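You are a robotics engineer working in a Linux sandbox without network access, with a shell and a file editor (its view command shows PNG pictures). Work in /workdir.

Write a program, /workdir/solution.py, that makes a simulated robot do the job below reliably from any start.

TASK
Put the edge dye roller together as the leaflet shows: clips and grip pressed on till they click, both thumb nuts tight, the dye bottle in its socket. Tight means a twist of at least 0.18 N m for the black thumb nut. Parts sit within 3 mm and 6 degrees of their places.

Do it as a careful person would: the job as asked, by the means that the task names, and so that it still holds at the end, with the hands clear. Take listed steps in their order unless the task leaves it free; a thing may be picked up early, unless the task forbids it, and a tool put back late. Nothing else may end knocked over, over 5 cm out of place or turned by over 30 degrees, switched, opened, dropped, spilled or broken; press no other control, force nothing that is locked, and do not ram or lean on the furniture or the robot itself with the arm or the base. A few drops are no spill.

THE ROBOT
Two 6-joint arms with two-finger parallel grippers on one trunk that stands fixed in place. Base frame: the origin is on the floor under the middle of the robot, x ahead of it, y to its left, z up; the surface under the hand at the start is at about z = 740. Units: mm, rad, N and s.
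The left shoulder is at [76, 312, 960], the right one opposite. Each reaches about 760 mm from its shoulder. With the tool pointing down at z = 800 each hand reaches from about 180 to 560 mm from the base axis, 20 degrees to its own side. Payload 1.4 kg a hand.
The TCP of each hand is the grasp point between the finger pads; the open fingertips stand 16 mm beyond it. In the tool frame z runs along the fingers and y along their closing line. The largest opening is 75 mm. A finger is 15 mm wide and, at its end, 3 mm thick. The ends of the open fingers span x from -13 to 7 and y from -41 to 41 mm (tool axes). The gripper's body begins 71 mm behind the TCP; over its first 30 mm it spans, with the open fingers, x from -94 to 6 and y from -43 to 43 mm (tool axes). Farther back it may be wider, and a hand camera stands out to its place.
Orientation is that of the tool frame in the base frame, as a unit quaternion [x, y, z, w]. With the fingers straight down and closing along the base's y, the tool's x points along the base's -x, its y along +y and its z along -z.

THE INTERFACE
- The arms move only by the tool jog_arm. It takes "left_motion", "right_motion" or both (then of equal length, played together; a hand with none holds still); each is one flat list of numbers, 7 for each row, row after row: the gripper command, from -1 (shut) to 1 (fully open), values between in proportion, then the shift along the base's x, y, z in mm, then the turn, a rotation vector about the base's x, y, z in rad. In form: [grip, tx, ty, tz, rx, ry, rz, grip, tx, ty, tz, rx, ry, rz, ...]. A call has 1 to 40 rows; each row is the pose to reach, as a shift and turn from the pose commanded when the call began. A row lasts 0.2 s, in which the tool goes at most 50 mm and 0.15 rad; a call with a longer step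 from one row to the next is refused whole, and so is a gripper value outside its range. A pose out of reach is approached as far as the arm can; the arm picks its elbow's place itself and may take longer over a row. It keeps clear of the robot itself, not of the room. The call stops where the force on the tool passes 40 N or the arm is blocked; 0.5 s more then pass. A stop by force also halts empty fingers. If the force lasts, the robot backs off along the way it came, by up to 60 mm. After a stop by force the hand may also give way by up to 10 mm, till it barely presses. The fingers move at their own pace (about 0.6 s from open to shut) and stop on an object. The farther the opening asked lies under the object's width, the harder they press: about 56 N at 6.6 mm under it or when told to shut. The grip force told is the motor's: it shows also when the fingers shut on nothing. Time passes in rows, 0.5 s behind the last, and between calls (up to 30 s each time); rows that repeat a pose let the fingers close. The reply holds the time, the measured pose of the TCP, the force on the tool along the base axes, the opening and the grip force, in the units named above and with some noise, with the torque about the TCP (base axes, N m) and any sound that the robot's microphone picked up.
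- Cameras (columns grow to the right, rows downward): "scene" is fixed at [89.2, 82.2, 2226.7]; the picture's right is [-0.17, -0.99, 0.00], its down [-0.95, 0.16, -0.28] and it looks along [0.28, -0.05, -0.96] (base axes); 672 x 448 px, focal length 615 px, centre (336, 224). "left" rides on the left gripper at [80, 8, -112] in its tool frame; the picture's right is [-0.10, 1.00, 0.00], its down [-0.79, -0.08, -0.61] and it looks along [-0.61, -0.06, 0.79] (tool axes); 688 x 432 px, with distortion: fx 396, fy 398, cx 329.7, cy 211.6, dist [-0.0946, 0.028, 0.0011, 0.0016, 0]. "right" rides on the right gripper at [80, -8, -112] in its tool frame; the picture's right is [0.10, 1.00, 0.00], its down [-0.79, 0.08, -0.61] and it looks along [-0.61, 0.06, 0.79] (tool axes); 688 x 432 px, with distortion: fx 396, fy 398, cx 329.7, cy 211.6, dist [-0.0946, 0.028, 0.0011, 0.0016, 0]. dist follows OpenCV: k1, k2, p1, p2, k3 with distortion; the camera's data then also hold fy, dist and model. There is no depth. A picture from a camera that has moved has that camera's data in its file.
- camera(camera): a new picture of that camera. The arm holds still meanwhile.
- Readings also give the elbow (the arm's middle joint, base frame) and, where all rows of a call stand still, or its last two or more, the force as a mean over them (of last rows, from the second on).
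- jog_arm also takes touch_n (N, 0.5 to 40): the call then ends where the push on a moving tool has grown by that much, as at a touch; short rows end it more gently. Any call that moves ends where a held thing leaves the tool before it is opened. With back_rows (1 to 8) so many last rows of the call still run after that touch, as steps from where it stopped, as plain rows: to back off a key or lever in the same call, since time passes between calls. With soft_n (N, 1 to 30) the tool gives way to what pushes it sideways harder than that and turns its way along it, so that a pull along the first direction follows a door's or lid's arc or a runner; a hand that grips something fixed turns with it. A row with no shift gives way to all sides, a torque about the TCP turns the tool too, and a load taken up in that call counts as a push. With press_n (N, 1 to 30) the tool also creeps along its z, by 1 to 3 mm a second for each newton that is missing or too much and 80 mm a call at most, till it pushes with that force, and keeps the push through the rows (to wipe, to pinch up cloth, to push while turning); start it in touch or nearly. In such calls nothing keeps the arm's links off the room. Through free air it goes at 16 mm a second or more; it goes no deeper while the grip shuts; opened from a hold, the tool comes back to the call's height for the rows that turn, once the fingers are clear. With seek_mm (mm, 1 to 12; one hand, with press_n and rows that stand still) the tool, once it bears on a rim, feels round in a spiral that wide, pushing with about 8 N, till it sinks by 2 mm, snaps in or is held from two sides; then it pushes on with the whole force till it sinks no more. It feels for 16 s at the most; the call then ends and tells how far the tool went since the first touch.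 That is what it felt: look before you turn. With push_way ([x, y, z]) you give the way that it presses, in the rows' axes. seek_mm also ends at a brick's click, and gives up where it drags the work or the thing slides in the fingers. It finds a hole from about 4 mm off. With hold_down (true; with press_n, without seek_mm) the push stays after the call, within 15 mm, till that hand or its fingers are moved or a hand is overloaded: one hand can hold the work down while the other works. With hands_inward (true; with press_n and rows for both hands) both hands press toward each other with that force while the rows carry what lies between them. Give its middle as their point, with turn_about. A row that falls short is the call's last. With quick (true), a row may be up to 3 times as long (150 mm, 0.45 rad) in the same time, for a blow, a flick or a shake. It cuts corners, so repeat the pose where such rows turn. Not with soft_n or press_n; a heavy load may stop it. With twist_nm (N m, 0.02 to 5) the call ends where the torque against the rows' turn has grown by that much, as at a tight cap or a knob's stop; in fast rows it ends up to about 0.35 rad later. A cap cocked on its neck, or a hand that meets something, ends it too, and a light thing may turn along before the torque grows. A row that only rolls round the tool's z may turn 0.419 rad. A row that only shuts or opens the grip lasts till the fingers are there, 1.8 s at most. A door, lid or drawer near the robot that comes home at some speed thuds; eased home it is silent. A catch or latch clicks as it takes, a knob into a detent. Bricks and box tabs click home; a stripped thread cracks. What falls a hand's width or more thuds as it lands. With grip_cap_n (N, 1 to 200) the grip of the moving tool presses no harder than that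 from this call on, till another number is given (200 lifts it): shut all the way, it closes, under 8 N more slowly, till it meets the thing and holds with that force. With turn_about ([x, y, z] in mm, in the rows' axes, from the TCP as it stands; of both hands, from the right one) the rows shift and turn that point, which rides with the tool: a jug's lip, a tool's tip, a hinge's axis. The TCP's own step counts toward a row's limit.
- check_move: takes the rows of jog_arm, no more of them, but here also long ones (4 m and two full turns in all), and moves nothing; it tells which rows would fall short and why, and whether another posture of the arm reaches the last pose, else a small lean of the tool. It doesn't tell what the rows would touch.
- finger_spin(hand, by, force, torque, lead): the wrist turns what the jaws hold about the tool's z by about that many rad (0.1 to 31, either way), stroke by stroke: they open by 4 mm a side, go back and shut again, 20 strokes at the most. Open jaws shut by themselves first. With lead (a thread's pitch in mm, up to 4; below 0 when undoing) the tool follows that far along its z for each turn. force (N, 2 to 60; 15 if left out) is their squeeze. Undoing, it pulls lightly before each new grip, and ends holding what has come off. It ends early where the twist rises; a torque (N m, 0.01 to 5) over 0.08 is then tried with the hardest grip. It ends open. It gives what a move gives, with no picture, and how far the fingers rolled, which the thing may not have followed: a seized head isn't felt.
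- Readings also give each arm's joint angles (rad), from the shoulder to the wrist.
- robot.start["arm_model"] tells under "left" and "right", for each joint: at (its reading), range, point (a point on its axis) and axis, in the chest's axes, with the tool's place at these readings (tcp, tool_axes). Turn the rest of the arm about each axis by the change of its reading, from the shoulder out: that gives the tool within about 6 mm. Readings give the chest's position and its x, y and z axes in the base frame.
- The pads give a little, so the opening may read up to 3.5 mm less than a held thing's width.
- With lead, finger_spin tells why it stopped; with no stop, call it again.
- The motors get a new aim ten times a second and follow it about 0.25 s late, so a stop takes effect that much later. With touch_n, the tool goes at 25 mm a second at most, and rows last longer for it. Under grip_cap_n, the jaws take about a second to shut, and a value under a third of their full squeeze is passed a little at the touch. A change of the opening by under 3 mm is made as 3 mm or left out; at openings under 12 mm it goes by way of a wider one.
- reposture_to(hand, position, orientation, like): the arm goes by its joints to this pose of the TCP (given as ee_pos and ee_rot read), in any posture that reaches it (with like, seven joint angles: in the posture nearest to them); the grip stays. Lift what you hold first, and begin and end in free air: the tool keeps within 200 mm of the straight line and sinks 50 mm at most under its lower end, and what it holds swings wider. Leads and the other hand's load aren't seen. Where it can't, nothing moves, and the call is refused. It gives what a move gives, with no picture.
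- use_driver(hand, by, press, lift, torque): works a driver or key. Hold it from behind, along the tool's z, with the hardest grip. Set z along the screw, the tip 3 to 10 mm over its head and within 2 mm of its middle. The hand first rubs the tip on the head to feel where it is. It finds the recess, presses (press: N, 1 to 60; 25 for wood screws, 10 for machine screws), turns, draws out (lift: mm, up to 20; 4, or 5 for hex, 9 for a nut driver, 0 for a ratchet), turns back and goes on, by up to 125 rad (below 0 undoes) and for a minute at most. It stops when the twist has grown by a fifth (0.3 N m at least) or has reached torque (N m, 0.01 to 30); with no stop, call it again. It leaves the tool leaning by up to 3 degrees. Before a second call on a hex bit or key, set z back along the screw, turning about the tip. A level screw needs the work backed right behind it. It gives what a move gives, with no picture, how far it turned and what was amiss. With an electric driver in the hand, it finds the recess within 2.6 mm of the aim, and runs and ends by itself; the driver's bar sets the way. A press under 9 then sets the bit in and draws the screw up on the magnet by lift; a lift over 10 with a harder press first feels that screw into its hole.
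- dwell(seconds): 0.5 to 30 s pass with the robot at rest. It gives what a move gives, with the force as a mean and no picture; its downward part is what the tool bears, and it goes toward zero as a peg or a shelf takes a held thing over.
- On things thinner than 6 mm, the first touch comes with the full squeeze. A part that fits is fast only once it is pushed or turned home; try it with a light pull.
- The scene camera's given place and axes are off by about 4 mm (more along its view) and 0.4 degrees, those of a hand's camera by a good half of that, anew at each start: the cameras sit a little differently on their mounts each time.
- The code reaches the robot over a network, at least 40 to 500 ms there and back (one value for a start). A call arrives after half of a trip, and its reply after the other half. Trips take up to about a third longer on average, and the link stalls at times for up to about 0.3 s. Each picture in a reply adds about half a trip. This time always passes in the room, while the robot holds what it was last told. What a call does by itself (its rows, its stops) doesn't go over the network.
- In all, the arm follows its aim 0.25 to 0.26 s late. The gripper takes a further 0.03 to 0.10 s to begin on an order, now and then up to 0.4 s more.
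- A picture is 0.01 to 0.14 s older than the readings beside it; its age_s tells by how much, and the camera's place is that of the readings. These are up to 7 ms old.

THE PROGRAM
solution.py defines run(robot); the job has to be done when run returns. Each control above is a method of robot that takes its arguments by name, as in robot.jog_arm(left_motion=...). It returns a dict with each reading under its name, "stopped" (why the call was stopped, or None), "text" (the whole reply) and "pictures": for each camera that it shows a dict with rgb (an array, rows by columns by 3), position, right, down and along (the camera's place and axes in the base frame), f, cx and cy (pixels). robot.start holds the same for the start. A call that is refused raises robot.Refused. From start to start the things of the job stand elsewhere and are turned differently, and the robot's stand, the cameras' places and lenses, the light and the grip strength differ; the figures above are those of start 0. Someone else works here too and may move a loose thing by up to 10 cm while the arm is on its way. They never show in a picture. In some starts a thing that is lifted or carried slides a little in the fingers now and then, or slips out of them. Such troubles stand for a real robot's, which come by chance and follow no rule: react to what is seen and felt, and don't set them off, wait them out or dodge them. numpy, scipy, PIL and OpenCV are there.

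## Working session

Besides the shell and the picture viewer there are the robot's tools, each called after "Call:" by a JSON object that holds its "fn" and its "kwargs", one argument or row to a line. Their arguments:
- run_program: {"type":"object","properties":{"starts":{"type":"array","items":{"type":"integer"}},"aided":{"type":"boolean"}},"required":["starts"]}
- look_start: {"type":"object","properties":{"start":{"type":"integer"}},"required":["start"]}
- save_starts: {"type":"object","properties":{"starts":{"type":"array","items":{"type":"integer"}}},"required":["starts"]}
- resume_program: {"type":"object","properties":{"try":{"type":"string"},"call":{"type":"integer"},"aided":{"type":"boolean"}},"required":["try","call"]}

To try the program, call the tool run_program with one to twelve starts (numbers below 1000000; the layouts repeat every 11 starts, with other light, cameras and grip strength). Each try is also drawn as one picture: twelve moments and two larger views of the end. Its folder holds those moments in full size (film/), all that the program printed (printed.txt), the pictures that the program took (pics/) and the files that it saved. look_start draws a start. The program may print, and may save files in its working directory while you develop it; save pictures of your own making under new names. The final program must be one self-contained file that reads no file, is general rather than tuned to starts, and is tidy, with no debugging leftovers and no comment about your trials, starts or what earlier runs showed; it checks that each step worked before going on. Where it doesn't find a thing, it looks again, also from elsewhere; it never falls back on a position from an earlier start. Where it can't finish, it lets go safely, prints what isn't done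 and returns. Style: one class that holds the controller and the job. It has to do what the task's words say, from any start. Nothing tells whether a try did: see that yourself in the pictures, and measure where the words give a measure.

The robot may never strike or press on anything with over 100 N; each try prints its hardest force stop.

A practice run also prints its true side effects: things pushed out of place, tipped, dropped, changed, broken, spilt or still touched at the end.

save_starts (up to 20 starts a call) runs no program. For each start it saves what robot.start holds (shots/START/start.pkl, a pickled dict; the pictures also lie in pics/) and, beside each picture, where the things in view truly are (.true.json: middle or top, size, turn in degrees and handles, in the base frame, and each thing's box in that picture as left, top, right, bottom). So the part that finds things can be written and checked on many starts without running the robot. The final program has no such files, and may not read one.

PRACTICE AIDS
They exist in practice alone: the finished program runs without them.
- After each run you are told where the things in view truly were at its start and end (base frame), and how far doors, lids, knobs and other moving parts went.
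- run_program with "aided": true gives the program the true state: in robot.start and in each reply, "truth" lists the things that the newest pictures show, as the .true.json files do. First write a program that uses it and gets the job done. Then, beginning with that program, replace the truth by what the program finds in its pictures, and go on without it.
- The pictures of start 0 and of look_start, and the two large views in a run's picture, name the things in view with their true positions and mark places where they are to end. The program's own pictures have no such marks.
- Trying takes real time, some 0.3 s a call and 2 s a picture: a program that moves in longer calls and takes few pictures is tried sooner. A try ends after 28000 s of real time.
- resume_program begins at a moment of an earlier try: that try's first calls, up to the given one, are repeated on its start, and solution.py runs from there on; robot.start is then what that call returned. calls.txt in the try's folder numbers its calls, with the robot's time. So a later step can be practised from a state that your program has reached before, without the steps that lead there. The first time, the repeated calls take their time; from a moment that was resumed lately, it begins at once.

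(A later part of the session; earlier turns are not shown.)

```bash
cd /workdir && sed -n 800,1300p src/e_job.py
```

```text
    def rake(self, thing):
        """Draws a part that no hand can take a little nearer, and leaves it to be found anew."""
        arm = min(self.arms, key=lambda each: norm(thing.pose[:3, 3] - each.shoulder))
        hook = self.best_hook(thing, arm)
        if hook is None:
            self.lose(thing, 'cannot be brought to its place')
        pose, pull = inv(thing.pose) @ hook[0], hook[1]
        self.note('rake', thing, 0, arm.name, hook[0][:3, 2].round(2), hook[0][:3, 1].round(2), pull.round())
        arm.asked = WIDEST
        self.stand_off(arm, shifted(thing.pose @ pose, 25 * Z), 60)
        self.expect(arm, thing, SEEN)
        self.open_to(arm, 0)
        self.travel(arm, self.raised(arm, thing.pose @ pose))
        self.look(arm, thing)
        self.settle(arm, self.raised(arm, thing.pose @ pose))
        self.creep(arm, thing.pose @ pose)
        self.settle(arm, thing.pose @ pose, within=2)
        self.creep(arm, shifted(thing.pose @ pose, pull), pace=4)
        self.creep(arm, within_reach(arm.shoulder, shifted(thing.pose @ pose, 0.9 * pull + 40 * Z)), pace=5)
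        self.hints[thing.sort.name] = [shifted(thing.pose, 0.9 * pull)]
        self.forget(thing)

    def back_off(self):
        """Frees the empty hands after a mishap, and lifts them clear."""
        for arm in self.arms:
            if not arm.load and not arm.parked:
                if arm.asked < arm.opening - 0.5:
                    self.open_to(arm, arm.opening + 2 * PICK_GAP)
                self.rise(arm, 35)

    # ------------------------------------------------------------ fitting
    # The cameras bring a part to within a millimetre or two of its way in; the rest is done by touch.

    def entering(self, move, height, aside=ORIGIN, twist=0.0):
        """The tool pose that holds a part at some height before its seat."""
        sort = move.thing.sort
        return (self.seat_pose(sort, move.seat) @ frame(aside - height * sort.way, turn(sort.way, twist))
                @ move.end_spin @ inv(move.thing.pose))

    def check_aim(self, move, slide):
        self.check_hold(move.thing, self.base, *self.hosts(move.thing.sort, move.seat), slide=slide)

    def line_up(self, move):
        """Brings a held part just before its way in, keeping farther off while it is well to the side."""
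        thing, arm, maps = move.thing, move.arm, self.maps()
        self.check_aim(move, slide=2)
        for attempt in range(5):
            home = shifted(self.entering(move, thing.sort.stop + thing.sort.drop), 2.5 * Z)
            if self.room(arm, home) < -0.02 or not clearance(maps, home[None], skin(arm.opening))[0]:
                raise RuntimeError(f'the {thing.sort.name} lies badly in the fingers')
            far = norm(self.before_seat(thing, move.seat)[1]) > 5
            self.settle(arm, self.entering(move, thing.sort.entry + (14 if far else 6)), within=1.1)
            self.check_aim(move, slide=0.3)
            error = norm(np.r_[self.before_seat(thing, move.seat)[1], self.off_seat(thing, move.seat)[3:] * 40])
            if not far and error < max(1.5, attempt):
                self.note('lined up', thing, move.seat, attempt)
                return
        raise RuntimeError(f'the {thing.sort.name} cannot be lined up')

    def lower(self, move, aside):
        """Lets a part in by short steps till it bears on something or has to drop; gives its height there."""
        sort, height = move.thing.sort, self.before_seat(move.thing, move.seat)[0]
        least = sort.drop + 1.5 if sort.drop else -np.inf
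        for _ in range(8):
            push = 0.4 * self.way_in(sort) * (least + 8 < height < sort.entry - 2)
            self.creep(move.arm, self.entering(move, max(height - 5, least), aside), pace=1.5, push=push)
            before, height = height, self.before_seat(move.thing, move.seat)[0]
            self.note('lower', move.thing, move.seat)
            if height > before - 1.5 or height < -5:
                break
        return height

    def peck(self, move, level, aim, twist, force):
        """Lifts a part off the rim that it rests on, shifts it, bears down again and twists it to and fro."""
        way, aside = self.way_in(move.thing.sort), self.before_seat(move.thing, move.seat)[1]
        self.rock_through(move.arm, (self.entering(move, level + 1.5, aside), ORIGIN, 3),
                          (self.entering(move, level + 1.5, aim), ORIGIN, 3),
                          (self.entering(move, level, aim), 0.4 * way, 3),
                          *[(self.entering(move, level - 0.5, aim, twist * k), force * way, 4)
                            for k in ((0, 1, -1, 0) if twist else (0,))])
        self.note('peck', move.thing, move.seat, aim.round(1), float(force))

    def is_caught(self, move, level):
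        """Whether a part, moved to and fro under a light push, is held from both sides."""
        sort, ends = move.thing.sort, []
        aside = self.before_seat(move.thing, move.seat)[1] * (0, 1, 1)
        for side in SIDES:
            self.rock_through(move.arm, (self.entering(move, level, aside + 6 * side * X), 0.8 * self.way_in(sort), 7))
            ends.append(self.before_seat(move.thing, move.seat)[1][0])
        self.rock_through(move.arm, (self.entering(move, level, aside + np.mean(ends) * X), 0.8 * self.way_in(sort), 4))
        self.note('wiggle', move.thing, move.seat, np.round(ends, 1), float(ends[1] - ends[0]))
        return ends[1] - ends[0] < (3.5 if sort is NUT and level > sort.stop + 2.5 else 2 * sort.slack[0] + 4)

    def feel_in(self, move, mistrust):
        """Lets a lined-up part in; where it lands on a rim, tries the likeliest places round about.

        mistrust: how far off the camera may be about the part's distance, the more the smaller it is."""
        thing, sort = move.thing, move.thing.sort
        across = np.array([X, np.cross(sort.way, X)])
        takes = np.exp(-0.5 * np.square((PECKS[:, None] - PECKS) / sort.slack).sum(axis=2))
        ray = unit((self.pose_of(thing) - self.camera_of(move.arm))[:3, 3]) @ self.base.pose[:3, :3]
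        blind = across @ ray * mistrust / sort.radius
        odds = np.exp(-0.5 * (PECKS @ inv(1.5 ** 2 * np.eye(2) + np.outer(blind, blind)) * PECKS).sum(axis=1))
        level, drift, deep = np.inf, ORIGIN, sort.stop + sort.drop + 5
        for step in range(15):
            height, aside = self.before_seat(thing, move.seat)
            if height < level - 1.3 or height < deep - 0.5 < level:
                level = self.lower(move, aside * (step > 0))
                if level < deep and (sort not in (TROUGH, CLIP, NUT) or self.is_caught(move, level)):
                    here, way = self.entering(move, *self.before_seat(thing, move.seat)), self.way_in(sort)
                    if not sort.drop:
                        self.rock_through(move.arm, (here, 3 * way, 6), (here, 0.5 * way, 4))
                    self.note('in', thing, move.seat, step)
                    return True
                continue
            level = min(level, height)
            odds *= 1 - 0.75 * takes[norm(PECKS - across @ aside, axis=1).argmin()]
            aim = PECKS[(takes @ odds).argmax()] @ across
            twist = np.clip(step - 3, 0, 3) * 25 / max(sort.radius, 35)
            self.peck(move, level, aim - drift, twist, 3.5 if level < sort.entry - 5 else 2)
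            drift = np.clip(drift + 0.4 * (self.before_seat(thing, move.seat)[1] - aim), -3, 3)
        return False

    def slide(self, arm, length):
        """Shifts what the fingers hold along the base's y, pushing harder while it lags."""
        way, force = self.base.pose[:3, 1], 0.0
        goal = shifted(self.tool(arm), way * length)
        for _ in range(9):
            self.rock_through(arm, (goal, way * force, 4), (goal, way * force, 2), (goal, ORIGIN, 3))
            left = (goal - self.tool(arm))[:3, 3] @ way
            self.note('slide', None, 0, float(length), float(force), float(left))
            if abs(left) < 0.7:
                break
            force = np.clip(force * (force * left > 0) + 0.3 * left + 0.2 * np.sign(left), -7, 7)

    def bring_midway(self, move):
        """Slides a part that is in its slot to the middle of its play along the base's y."""
        for _ in range(3):
            self.check_aim(move, slide=1)
            off = self.before_seat(move.thing, move.seat)[1][1]
            if abs(off) < 1:
                break
            self.slide(move.arm, -off)

    def press(self, move):
        """Pushes a part on, harder each time, and a clip also tipped both ways; tells whether it was heard to snap."""
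        thing, arm = move.thing, move.arm
        for force, tip in zip(thing.sort.press, (0, 0, 5, -10, 5)):
            if thing.sort is CLIP and force > thing.sort.press[1]:
                self.bring_midway(move)
            pivot = frame(carry(thing.pose, thing.sort.middle))
            here = self.tool(arm) @ pivot @ frame(R=turn(Y, tip * (thing.sort is CLIP))) @ inv(pivot)
            push = force * self.way_in(thing.sort)
            self.rock_through(arm, (here, push, 9), (here, push, 3), (here, ORIGIN, 5))
            self.note('press', thing, move.seat, force)
            if any(sound in words for words in self.heard for sound in ('snap', 'click')):
                return True
        return False

    def insert(self, move):
        thing, sort = move.thing, move.thing.sort
        self.travel(move.arm, self.raised(move.arm, self.entering(move, sort.entry + 20)))
        for mistrust in (40, 110, 60):
            self.line_up(move)
            self.heard = []
            if self.feel_in(move, mistrust):
                if sort in (WIPER, CLIP):
                    self.bring_midway(move)
                if not sort.press or self.press(move):
                    return
            self.draw_out(thing)
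        raise RuntimeError(f'the {sort.name} does not go in')

    def count_in(self, thing, seat):
        """Takes a part as fitted; it and those before it may have come to lie anywhere within their play."""
        thing.seat, self.setbacks = seat, 0
        for each in self.things:
            if each.seat is not None:
                sort, due = each.sort, self.base.pose @ each.sort.seats[each.seat]
                each.pose = nudged(each.pose, -misplacement(sort, each.pose, due) * (1, 1, sort is not NUT, 1, 1, 1))
                self.tie(each, self.riding(each.pose, self.base), sort.play)

    def sits(self, view, thing, seat):
        """Whether a picture shows a part in its seat as well as anywhere near it; if so, it counts as fitted."""
        sort = thing.sort
        free = self.measure(view, thing)
        height = np.clip(self.before_seat(thing, seat)[0], 0, sort.stop)
        pose = shifted(nudged(thing.pose, -self.off_seat(thing, seat)), -height * self.way_in(sort))
        rows = self.riding(pose, self.base) - self.riding(pose, view.arm)
        fit = align(view.picture, self.camera_of(view.arm), sort.form, pose, sort.play + rows @ self.spread @ rows.T,
                    self.around(view.arm, thing), self.rng)
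        self.note('released', thing, seat, f'{free:.2f}', f'{fit.agreement:.2f}' if fit else None, fit and misplacement(sort, fit.pose, pose)[:3].round(1))
        if not fit or fit.agreement < max(SEEN - 0.05, free - 0.05):
            return False
        off = np.abs(misplacement(sort, fit.pose, pose)[:3])
        if (off > (2.5, 1.9 if sort is WIPER else 2.8, 3.5 if sort is NUT else 1.5)).any():
            return False
        self.count_in(thing, seat)
        self.measure(view, thing)
        return True

    def centre(self, thing):
        """Sees that the pressing has left a part midway between the cheeks, and slides it back if not."""
        thing.finished = True
        for _ in range(3):
            self.loosen(thing, np.diag(np.square(np.r_[2.5 * Y, ORIGIN])))
            for side in (0, 1):
                self.go_and_look(carry(thing.pose, thing.sort.middle), self.base, thing, away=200, side=side)
            self.note('centre', thing, 0, thing.agreement, float(np.sqrt(np.diag(self.spread)[thing.slot][1])))
            move = abs(self.before_seat(thing, 0)[1][1]) > 1.7 and self.plan(thing, 0)
            if not move or move.seat is None:
                return
            self.grip(move)
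            self.bring_midway(move)
            self.unload(thing)
            self.let_go(move.arm, thing)
            self.count_in(thing, 0)

    # ------------------------------------------------------------ the nuts

    def turning(self, nut, grasp, degrees):
        """The tool pose that holds a nut at some angle about its stud."""
        return frame(nut.pose[:3, 3], self.base.pose[:3, :3] @ turn(Z, degrees)) @ grasp.pose

    def best_stroke(self, nut):
        """The arm and grasp that allow a long and easy turn of a nut, with that turn's first angle and its length."""
        grasps = [g for g in grasps_of(NUT) if g.pinch is NUT.pinches[0]]
        costs = self.grasp_costs(NUT, grasps, [self.seat_pose(NUT, nut.seat)], self.maps(nut), RELEASE_GAP + 1, 8)[0]
        best = (np.inf,)
        for count in range(2, 14):
            worst = np.max([np.roll(costs, k, axis=2) for k in range(count + 1)], axis=0)
            best = min(best, (worst.min() - 6 * np.log(count), *np.unravel_index(worst.argmin(), worst.shape), count))
        if not np.isfinite(best[0]):
            raise RuntimeError('the nut cannot be turned')
        _, a, g, first, count = best
        angles = first * 15 - np.arange(0, count * 15 + 1, 5)
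        room = self.room(self.arms[a], np.array([self.turning(nut, grasps[g], each) for each in angles]))
        angles = angles[room > min(0.3, 0.6 * room.max())]
        return self.arms[a], grasps[g], angles[0], angles[0] - angles[-1]

    def tighten(self, nut):
        """Screws a nut down, stroke by stroke, till a firm twist stops two of them, the second at once."""
        arm, grasp, first, sweep = self.best_stroke(nut)
        self.note('strokes', nut, nut.seat, arm.name, first, sweep, angle(grasp.pose[:3, 2], -Z))
        nut.pose = frame(nut.pose[:3, 3], self.base.pose[:3, :3] @ turn(Z, first))
        self.close_in(arm, nut, grasp.pose, grasp.pinch.width)
        turned, stops, lag = 0.0, 0, ORIGIN
        wide = grasp.pinch.width + 2 * RELEASE_GAP + 2
        for stroke in range(3600 // sweep):
            angles = np.arange(0, 31, 2) if stops else np.r_[0, sweep * eased(rad(sweep) * 300, 42)]
            path = [self.turning(nut, grasp, first - each) for each in angles]
            self.open_to(arm, 0, [self.command_for(arm, pose, -Z) for pose in path[1:]], twist_nm=FIRM_TWIST)
            stops = stops + 1 if 'torque' in self.halt else 0
            done = int(np.argmin([distance(self.tool(arm), pose) for pose in path]))
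            if abs(arm.opening - grasp.pinch.width) > 4 or norm(gap(self.tool(arm), path[done])[:3]) > 15:
                raise RuntimeError('the fingers have come off the nut')
            turned += angles[done]
            self.note('stroke', nut, nut.seat, stroke, stops, float(turned), arm.torque, arm.force, gap(self.tool(arm), path[done])[:3].round(1))
            if stops == 2:
                break
            nut.pose = shifted(nut.pose, -Z * np.clip(self.before_seat(nut, nut.seat)[0], 0, angles[done] / 360))
            self.open_to(arm, wide, [self.command_for(arm, shifted(pose, -lag)) for pose in path[done::-1]])
            lag = np.clip(lag + 0.6 * gap(self.tool(arm), path[0])[:3], -5, 5)
            if stroke % 4 == 0:
                self.loosen(nut, doubt(0, 0.7, 0, 0))
                self.look(arm, self.base, nut)
        else:
            self.lose(nut, 'does not get tight')
        self.open_to(arm, wide)
        self.let_go(arm, nut)
        self.loosen(nut, doubt(0.3, 1.5, 0.5, 0))
        self.look(arm, self.base, nut)
        self.note('tight', nut, nut.seat, float(turned), nut.agreement)
        if turned < 4 * 360 and self.before_seat(nut, nut.seat)[0] > 4:
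            raise RuntimeError('the nut binds above its seat')
        nut.finished = True

    # ------------------------------------------------------------ the order of the work

    def make_room(self, thing, seat):
        """Puts aside a loose part that keeps the hands from another one, or else draws that one nearer."""
        ends = (thing.pose, self.seat_pose(thing.sort, seat))
        others = [(min(norm((other.pose - end)[:3, 3]) for end in ends), other)
                  for sort in LOOSE for other in self.loose(sort) if other is not thing]
        for away, other in sorted(others, key=lambda pair: pair[0]):
            if away < 250 and self.plan(thing, seat, without=other):
                return self.put_aside(other)
        self.rake(thing)

    def install(self, sort):
        """Brings a part of a sort to a free seat, or to the table where it has to be taken another way."""
        taken = {thing.seat for thing in self.known(sort)}
        pairs = [(thing, seat) for thing in self.loose(sort) for seat in range(len(sort.seats)) if seat not in taken]
        for thing, seat in pairs:
            if not sort.press and self.is_at(thing, seat, sort.stop + 4):
                view = self.go_and_look(carry(thing.pose, sort.middle), self.base, away=210, side=1, but=thing)
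                if view and self.sits(view, thing, seat):
                    return
        moves = [move for move in (self.plan(*pair) for pair in pairs) if move]
        if not moves:
            return self.make_room(*pairs[0])
        move = min(moves, key=lambda m: m.cost)
        thing = move.thing
        self.pick(move)
        if move.seat is None:
            return self.set_down(thing, move.goal)
        self.insert(move)
        self.unload(thing)
        if sort.drop:
            self.open_to(move.arm, move.arm.opening + 2 * PICK_GAP)
            thing.pose = shifted(thing.pose, -Z * self.before_seat(thing, move.seat)[0])
        if sort.press:
            self.count_in(thing, move.seat)
        self.let_go(move.arm, thing)
        if not sort.press and not self.sits(self.look(move.arm, self.base, but=thing), thing, move.seat):
            raise RuntimeError(f'the {sort.name} does not seem to sit')

    def lies_on_base(self, thing):
        corners = carry(inv(self.base.pose) @ thing.pose, thing.sort.form.corners)
        return (np.abs(corners[:, :2]) < (82, 102)).all(axis=1).any()

    def gets_hemmed_in(self, thing):
        """Whether a loose part will be much harder to take once the plate and the fence are on."""
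        if thing.sort not in LOOSE or self.setbacks > 2 or norm((thing.pose - self.base.pose)[:2, 3]) > 200:
            return False
        coming = [(sort.form, self.base.pose @ sort.seats[0]) for sort in (PLATE, FENCE)]
        now, later = (self.first_grasps(thing, grasps_of(thing.sort), height_maps(self.standing(thing) + more))[0].min()
                      for more in ([], coming))
        return later > now + 4

    def next_chore(self):
        """What the state of the work calls for first, as words, a method and its subject; None when all is done."""
        for arm in self.arms:
            if arm.load:
                return f'put the {arm.load.sort.name} down', self.put_aside, arm.load
        for sort in FIXTURES + LOOSE + STEPS:
            if len(self.known(sort)) < max(1, len(sort.seats)):
                return f'find the {sort.name}', self.find, sort
        for nut in self.known(NUT):
            if nut.seat is not None and not nut.finished:
                return 'tighten the nut', self.tighten, nut
        to_fit = [sort for sort in STEPS if self.loose(sort)]
        for thing in self.known(ROLLER) + self.known(WIPER):
            if to_fit[:1] == [PLATE] and not thing.finished:
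                return f'centre the {thing.sort.name}', self.centre, thing
        for sort in to_fit[1:]:
            for thing in self.loose(sort):
                if self.lies_on_base(thing) or to_fit[0] is PLATE and self.gets_hemmed_in(thing):
                    return f'move the {sort.name} out of the way', self.put_aside, thing
        return (f'fit the {to_fit[0].name}', self.install, to_fit[0]) if to_fit else None

    def work(self):
        """Does chore after chore, and takes each up anew after a mishap, till all is done or one won't succeed."""
        effort = Counter()
        while (chore := self.next_chore()) and effort[chore[0]] < PATIENCE:
            words, method, subject = chore
            self.note(words, None, 0)
            effort[words] += 1
            try:
                method(subject)
            except (RuntimeError, ValueError, self.robot.Refused) as mishap:
                print(f'While trying to {words}: {mishap}.')
                self.note('MISHAP', None, 0, mishap)
                effort[words] += 5 if method == self.find else 1
                self.setbacks += 1
                self.back_off()
        if chore:
            done = Counter(t.sort.name for t in self.things if t.seat is not None and (t.finished or t.sort is not NUT))
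            left = [sort.name for sort in STEPS if done[sort.name] < len(sort.seats)]
            print(f'Could not {chore[0]}. Not done: {", ".join(left)}.')
        self.stand_clear()

    def stand_clear(self):
        for arm in sorted(self.arms, key=lambda each: each.load is None):
            try:
                if arm.load:
                    self.touch_down(arm.load)
                self.park(arm)
            except (RuntimeError, ValueError, self.robot.Refused) as mishap:
                print(f'While clearing the hands: {mishap}.')


def run(robot):
    Job(robot).work()
```

View /workdir/tmp/a.png

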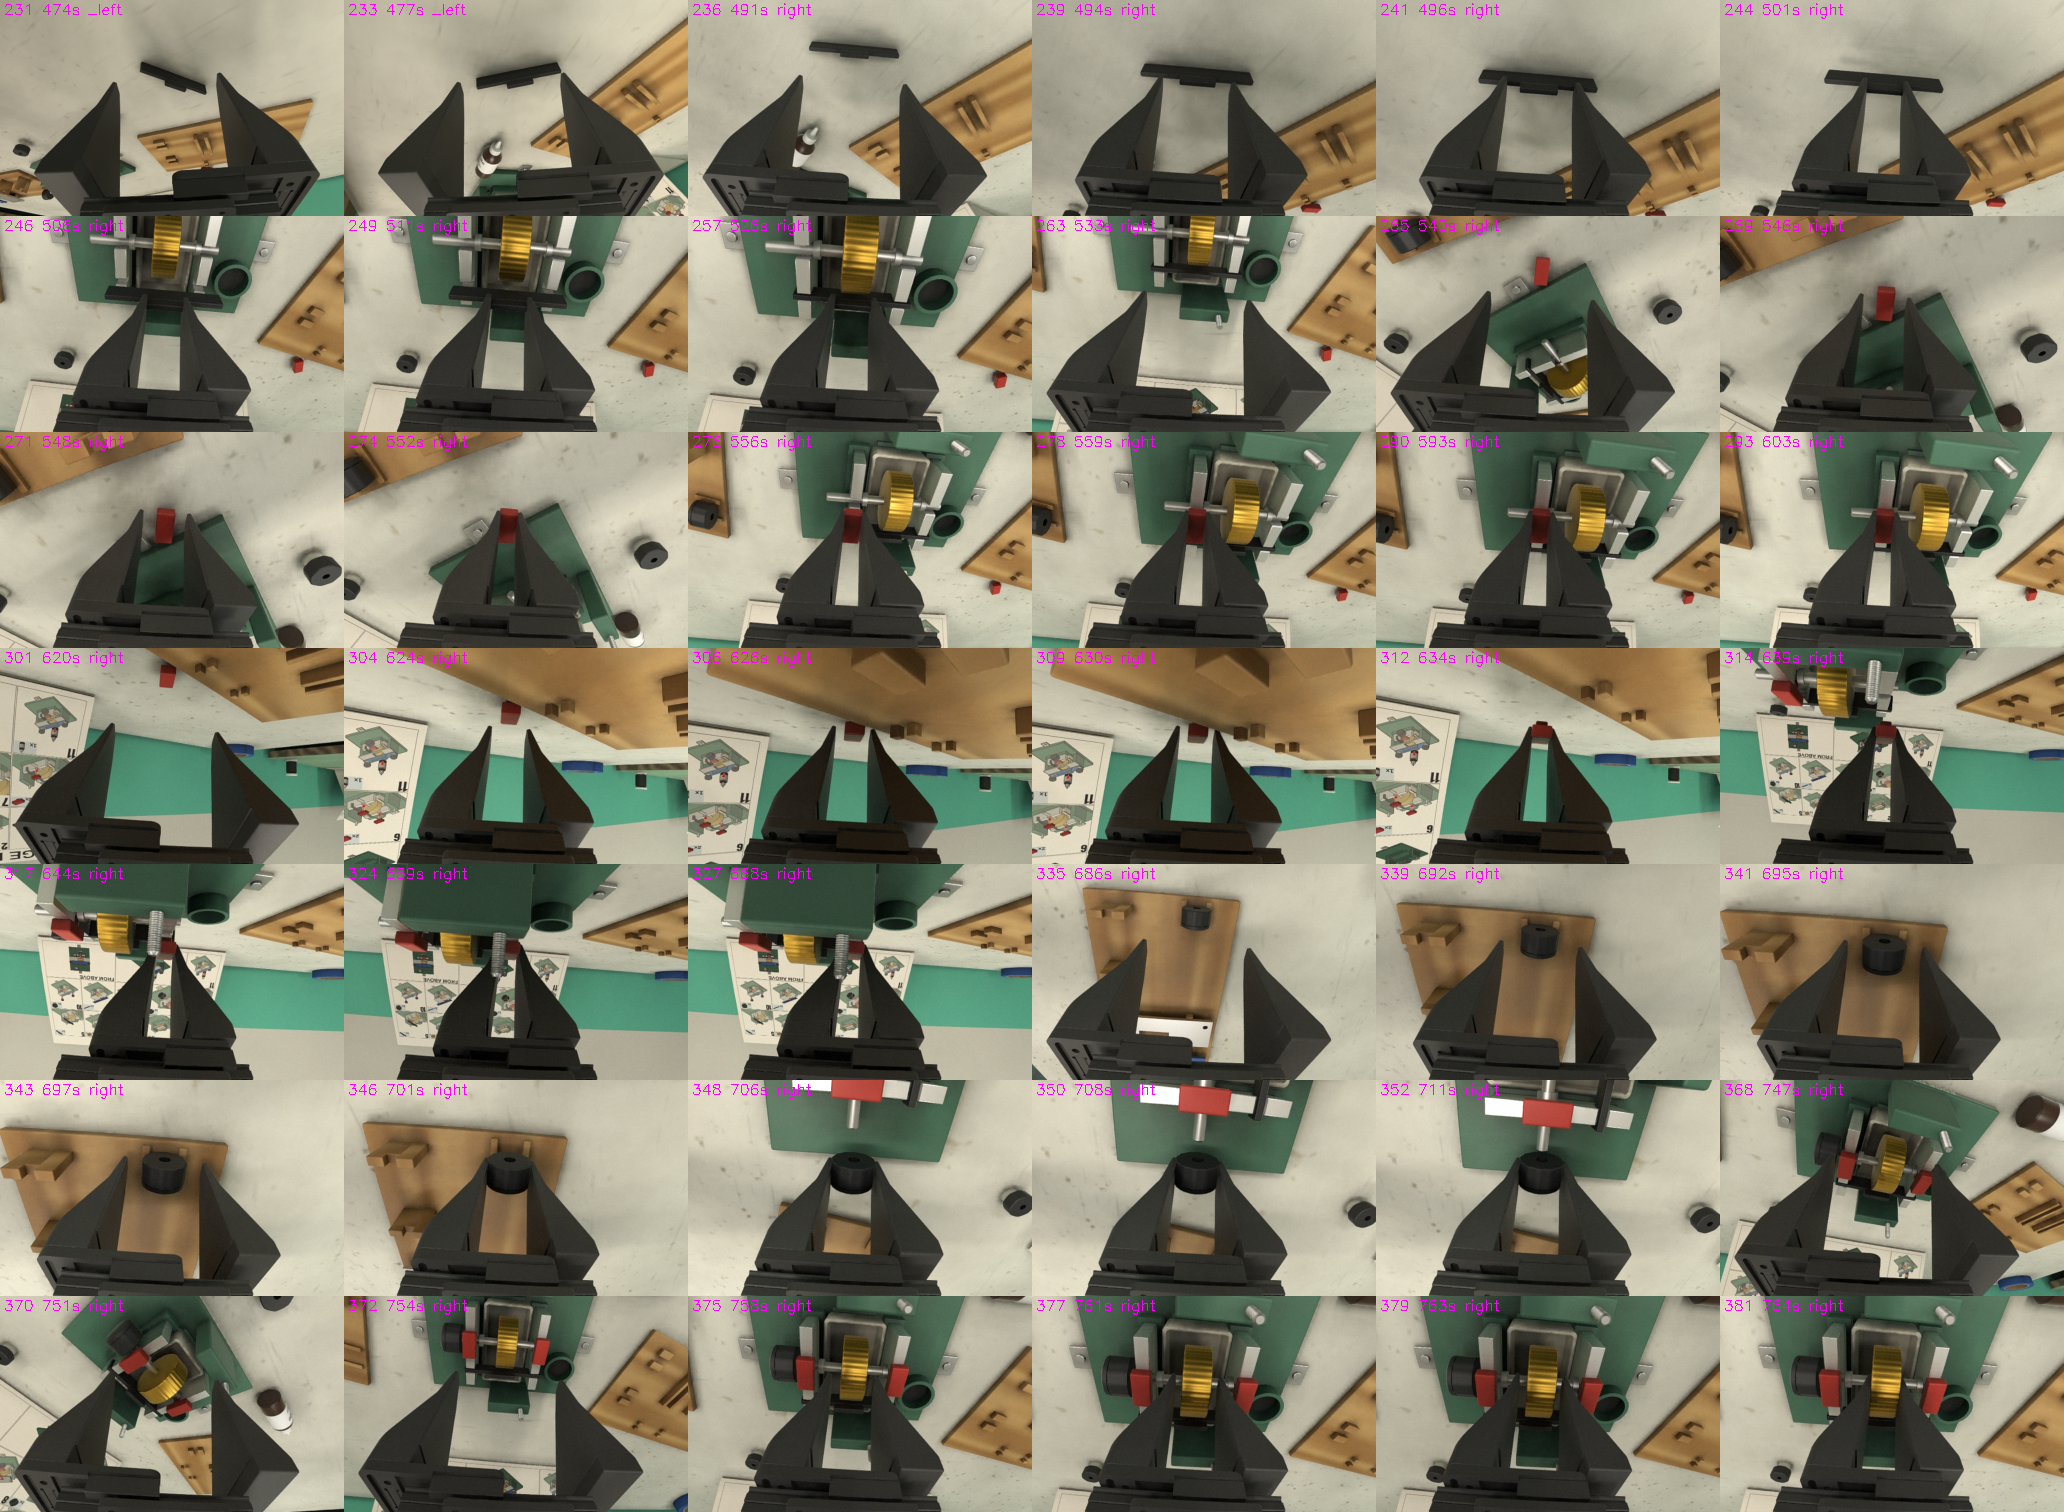

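```bash
cd /workdir && cat > tmp/t70.py <<'E'
import sys,glob,cv2,numpy as np
run=sys.argv[1]; lo,hi=map(float,sys.argv[2:4]); out=sys.argv[4]; step=int(sys.argv[5]); d=f'/workdir/runs/{run}'
calls=[l.split() for l in open(d+'/calls.txt') if 'camera' in l]
fs=[x for x in sorted(glob.glob(d+'/pics/*.png')) if '/000_' not in x]
ims=[]
for c,f in zip(calls,fs):
    if lo<=float(c[1])<=hi:
        im=cv2.resize(cv2.imread(f),(310,195),interpolation=cv2.INTER_AREA)
        cv2.putText(im,f'{c[0]} {float(c[1]):.0f}s {f[-9:-4]}',(3,14),0,.5,(255,0,255),1); ims.append(im)
print(len(ims)); ims=ims[::step][:30]; n=6
while len(ims)%n: ims.append(ims[0]*0)
cv2.imwrite(out,np.vstack([np.hstack(ims[i:i+n]) for i in range(0,len(ims),n)]))
E
timeout 60 python3 tmp/t70.py 025_start179 560 860 tmp/b.png 2; timeout 60 python3 tmp/t70.py 025_start183 760 1100 tmp/c.png 2;  timeout 60 python3 tmp/t70.py 025_start188 800 1440 tmp/d.png 2
```

```text
42
21
52
```

View /workdir/tmp/b.png

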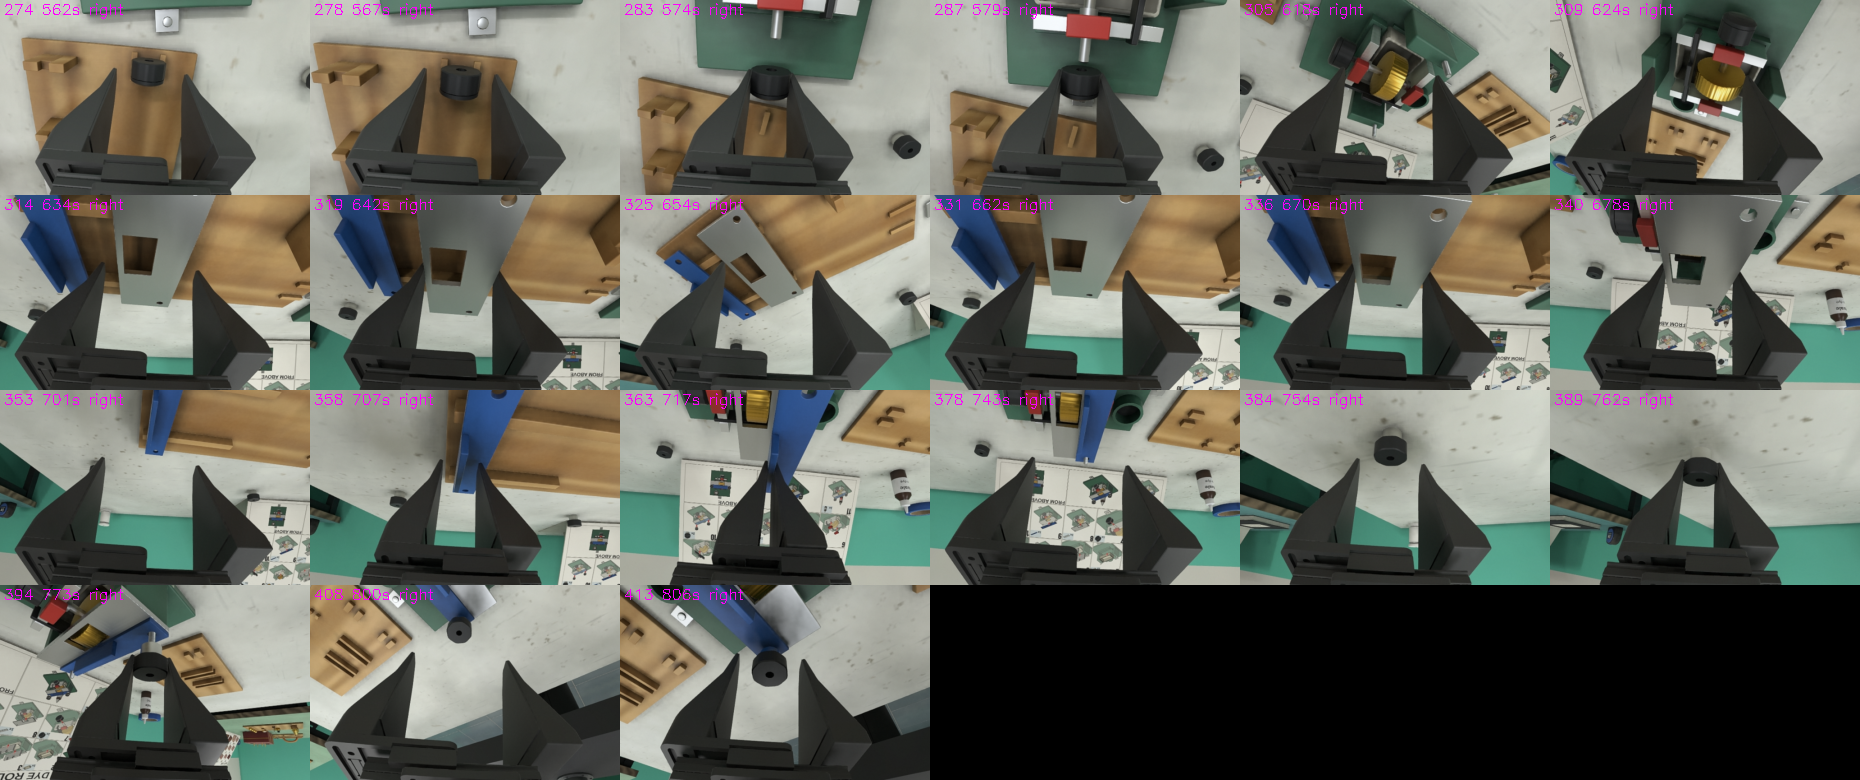

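View /workdir/tmp/c.png

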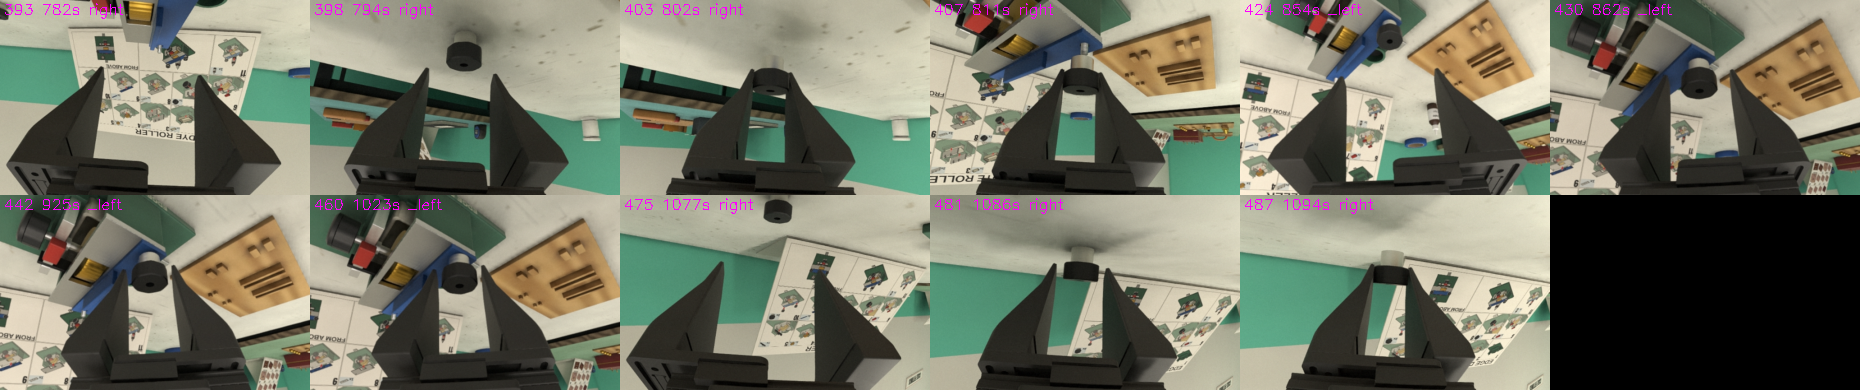

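View /workdir/tmp/d.png

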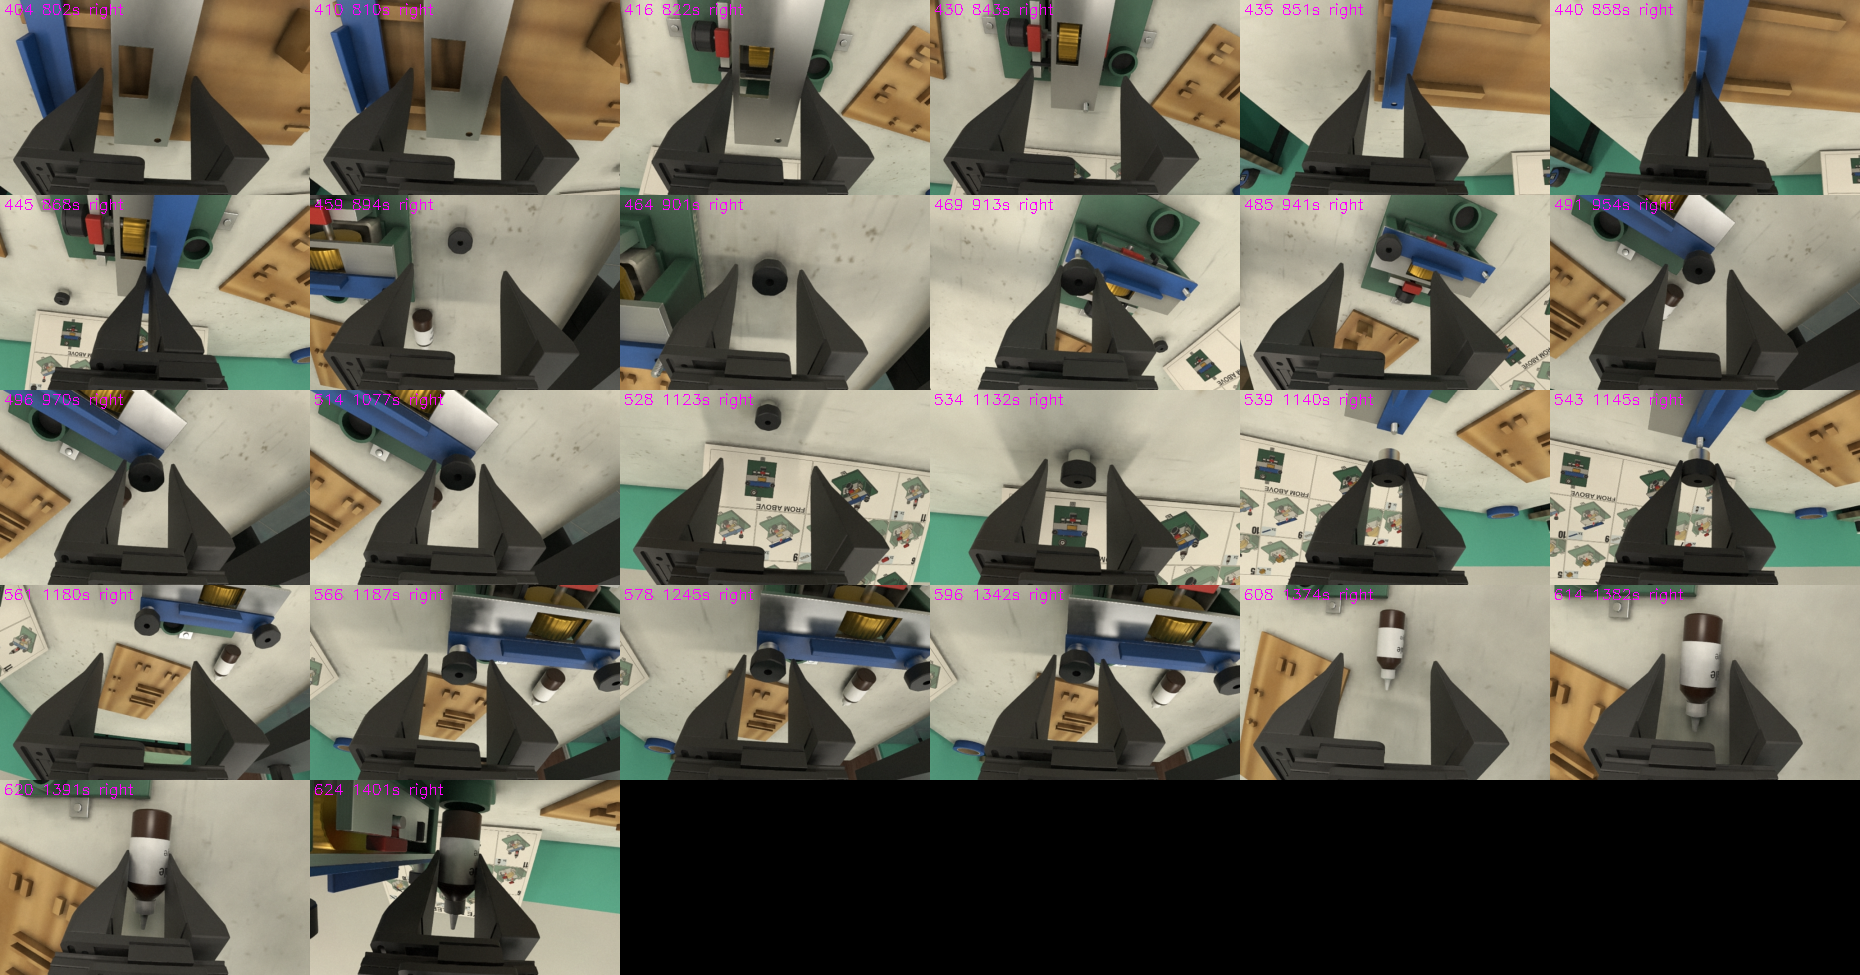

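```bash
cd /workdir && timeout 60 python3 tmp/t70.py 025_start187 400 1050 tmp/b.png 3; timeout 60 python3 tmp/t70.py 025_start183 640 770 tmp/c.png 1
```

```text
51
22
```

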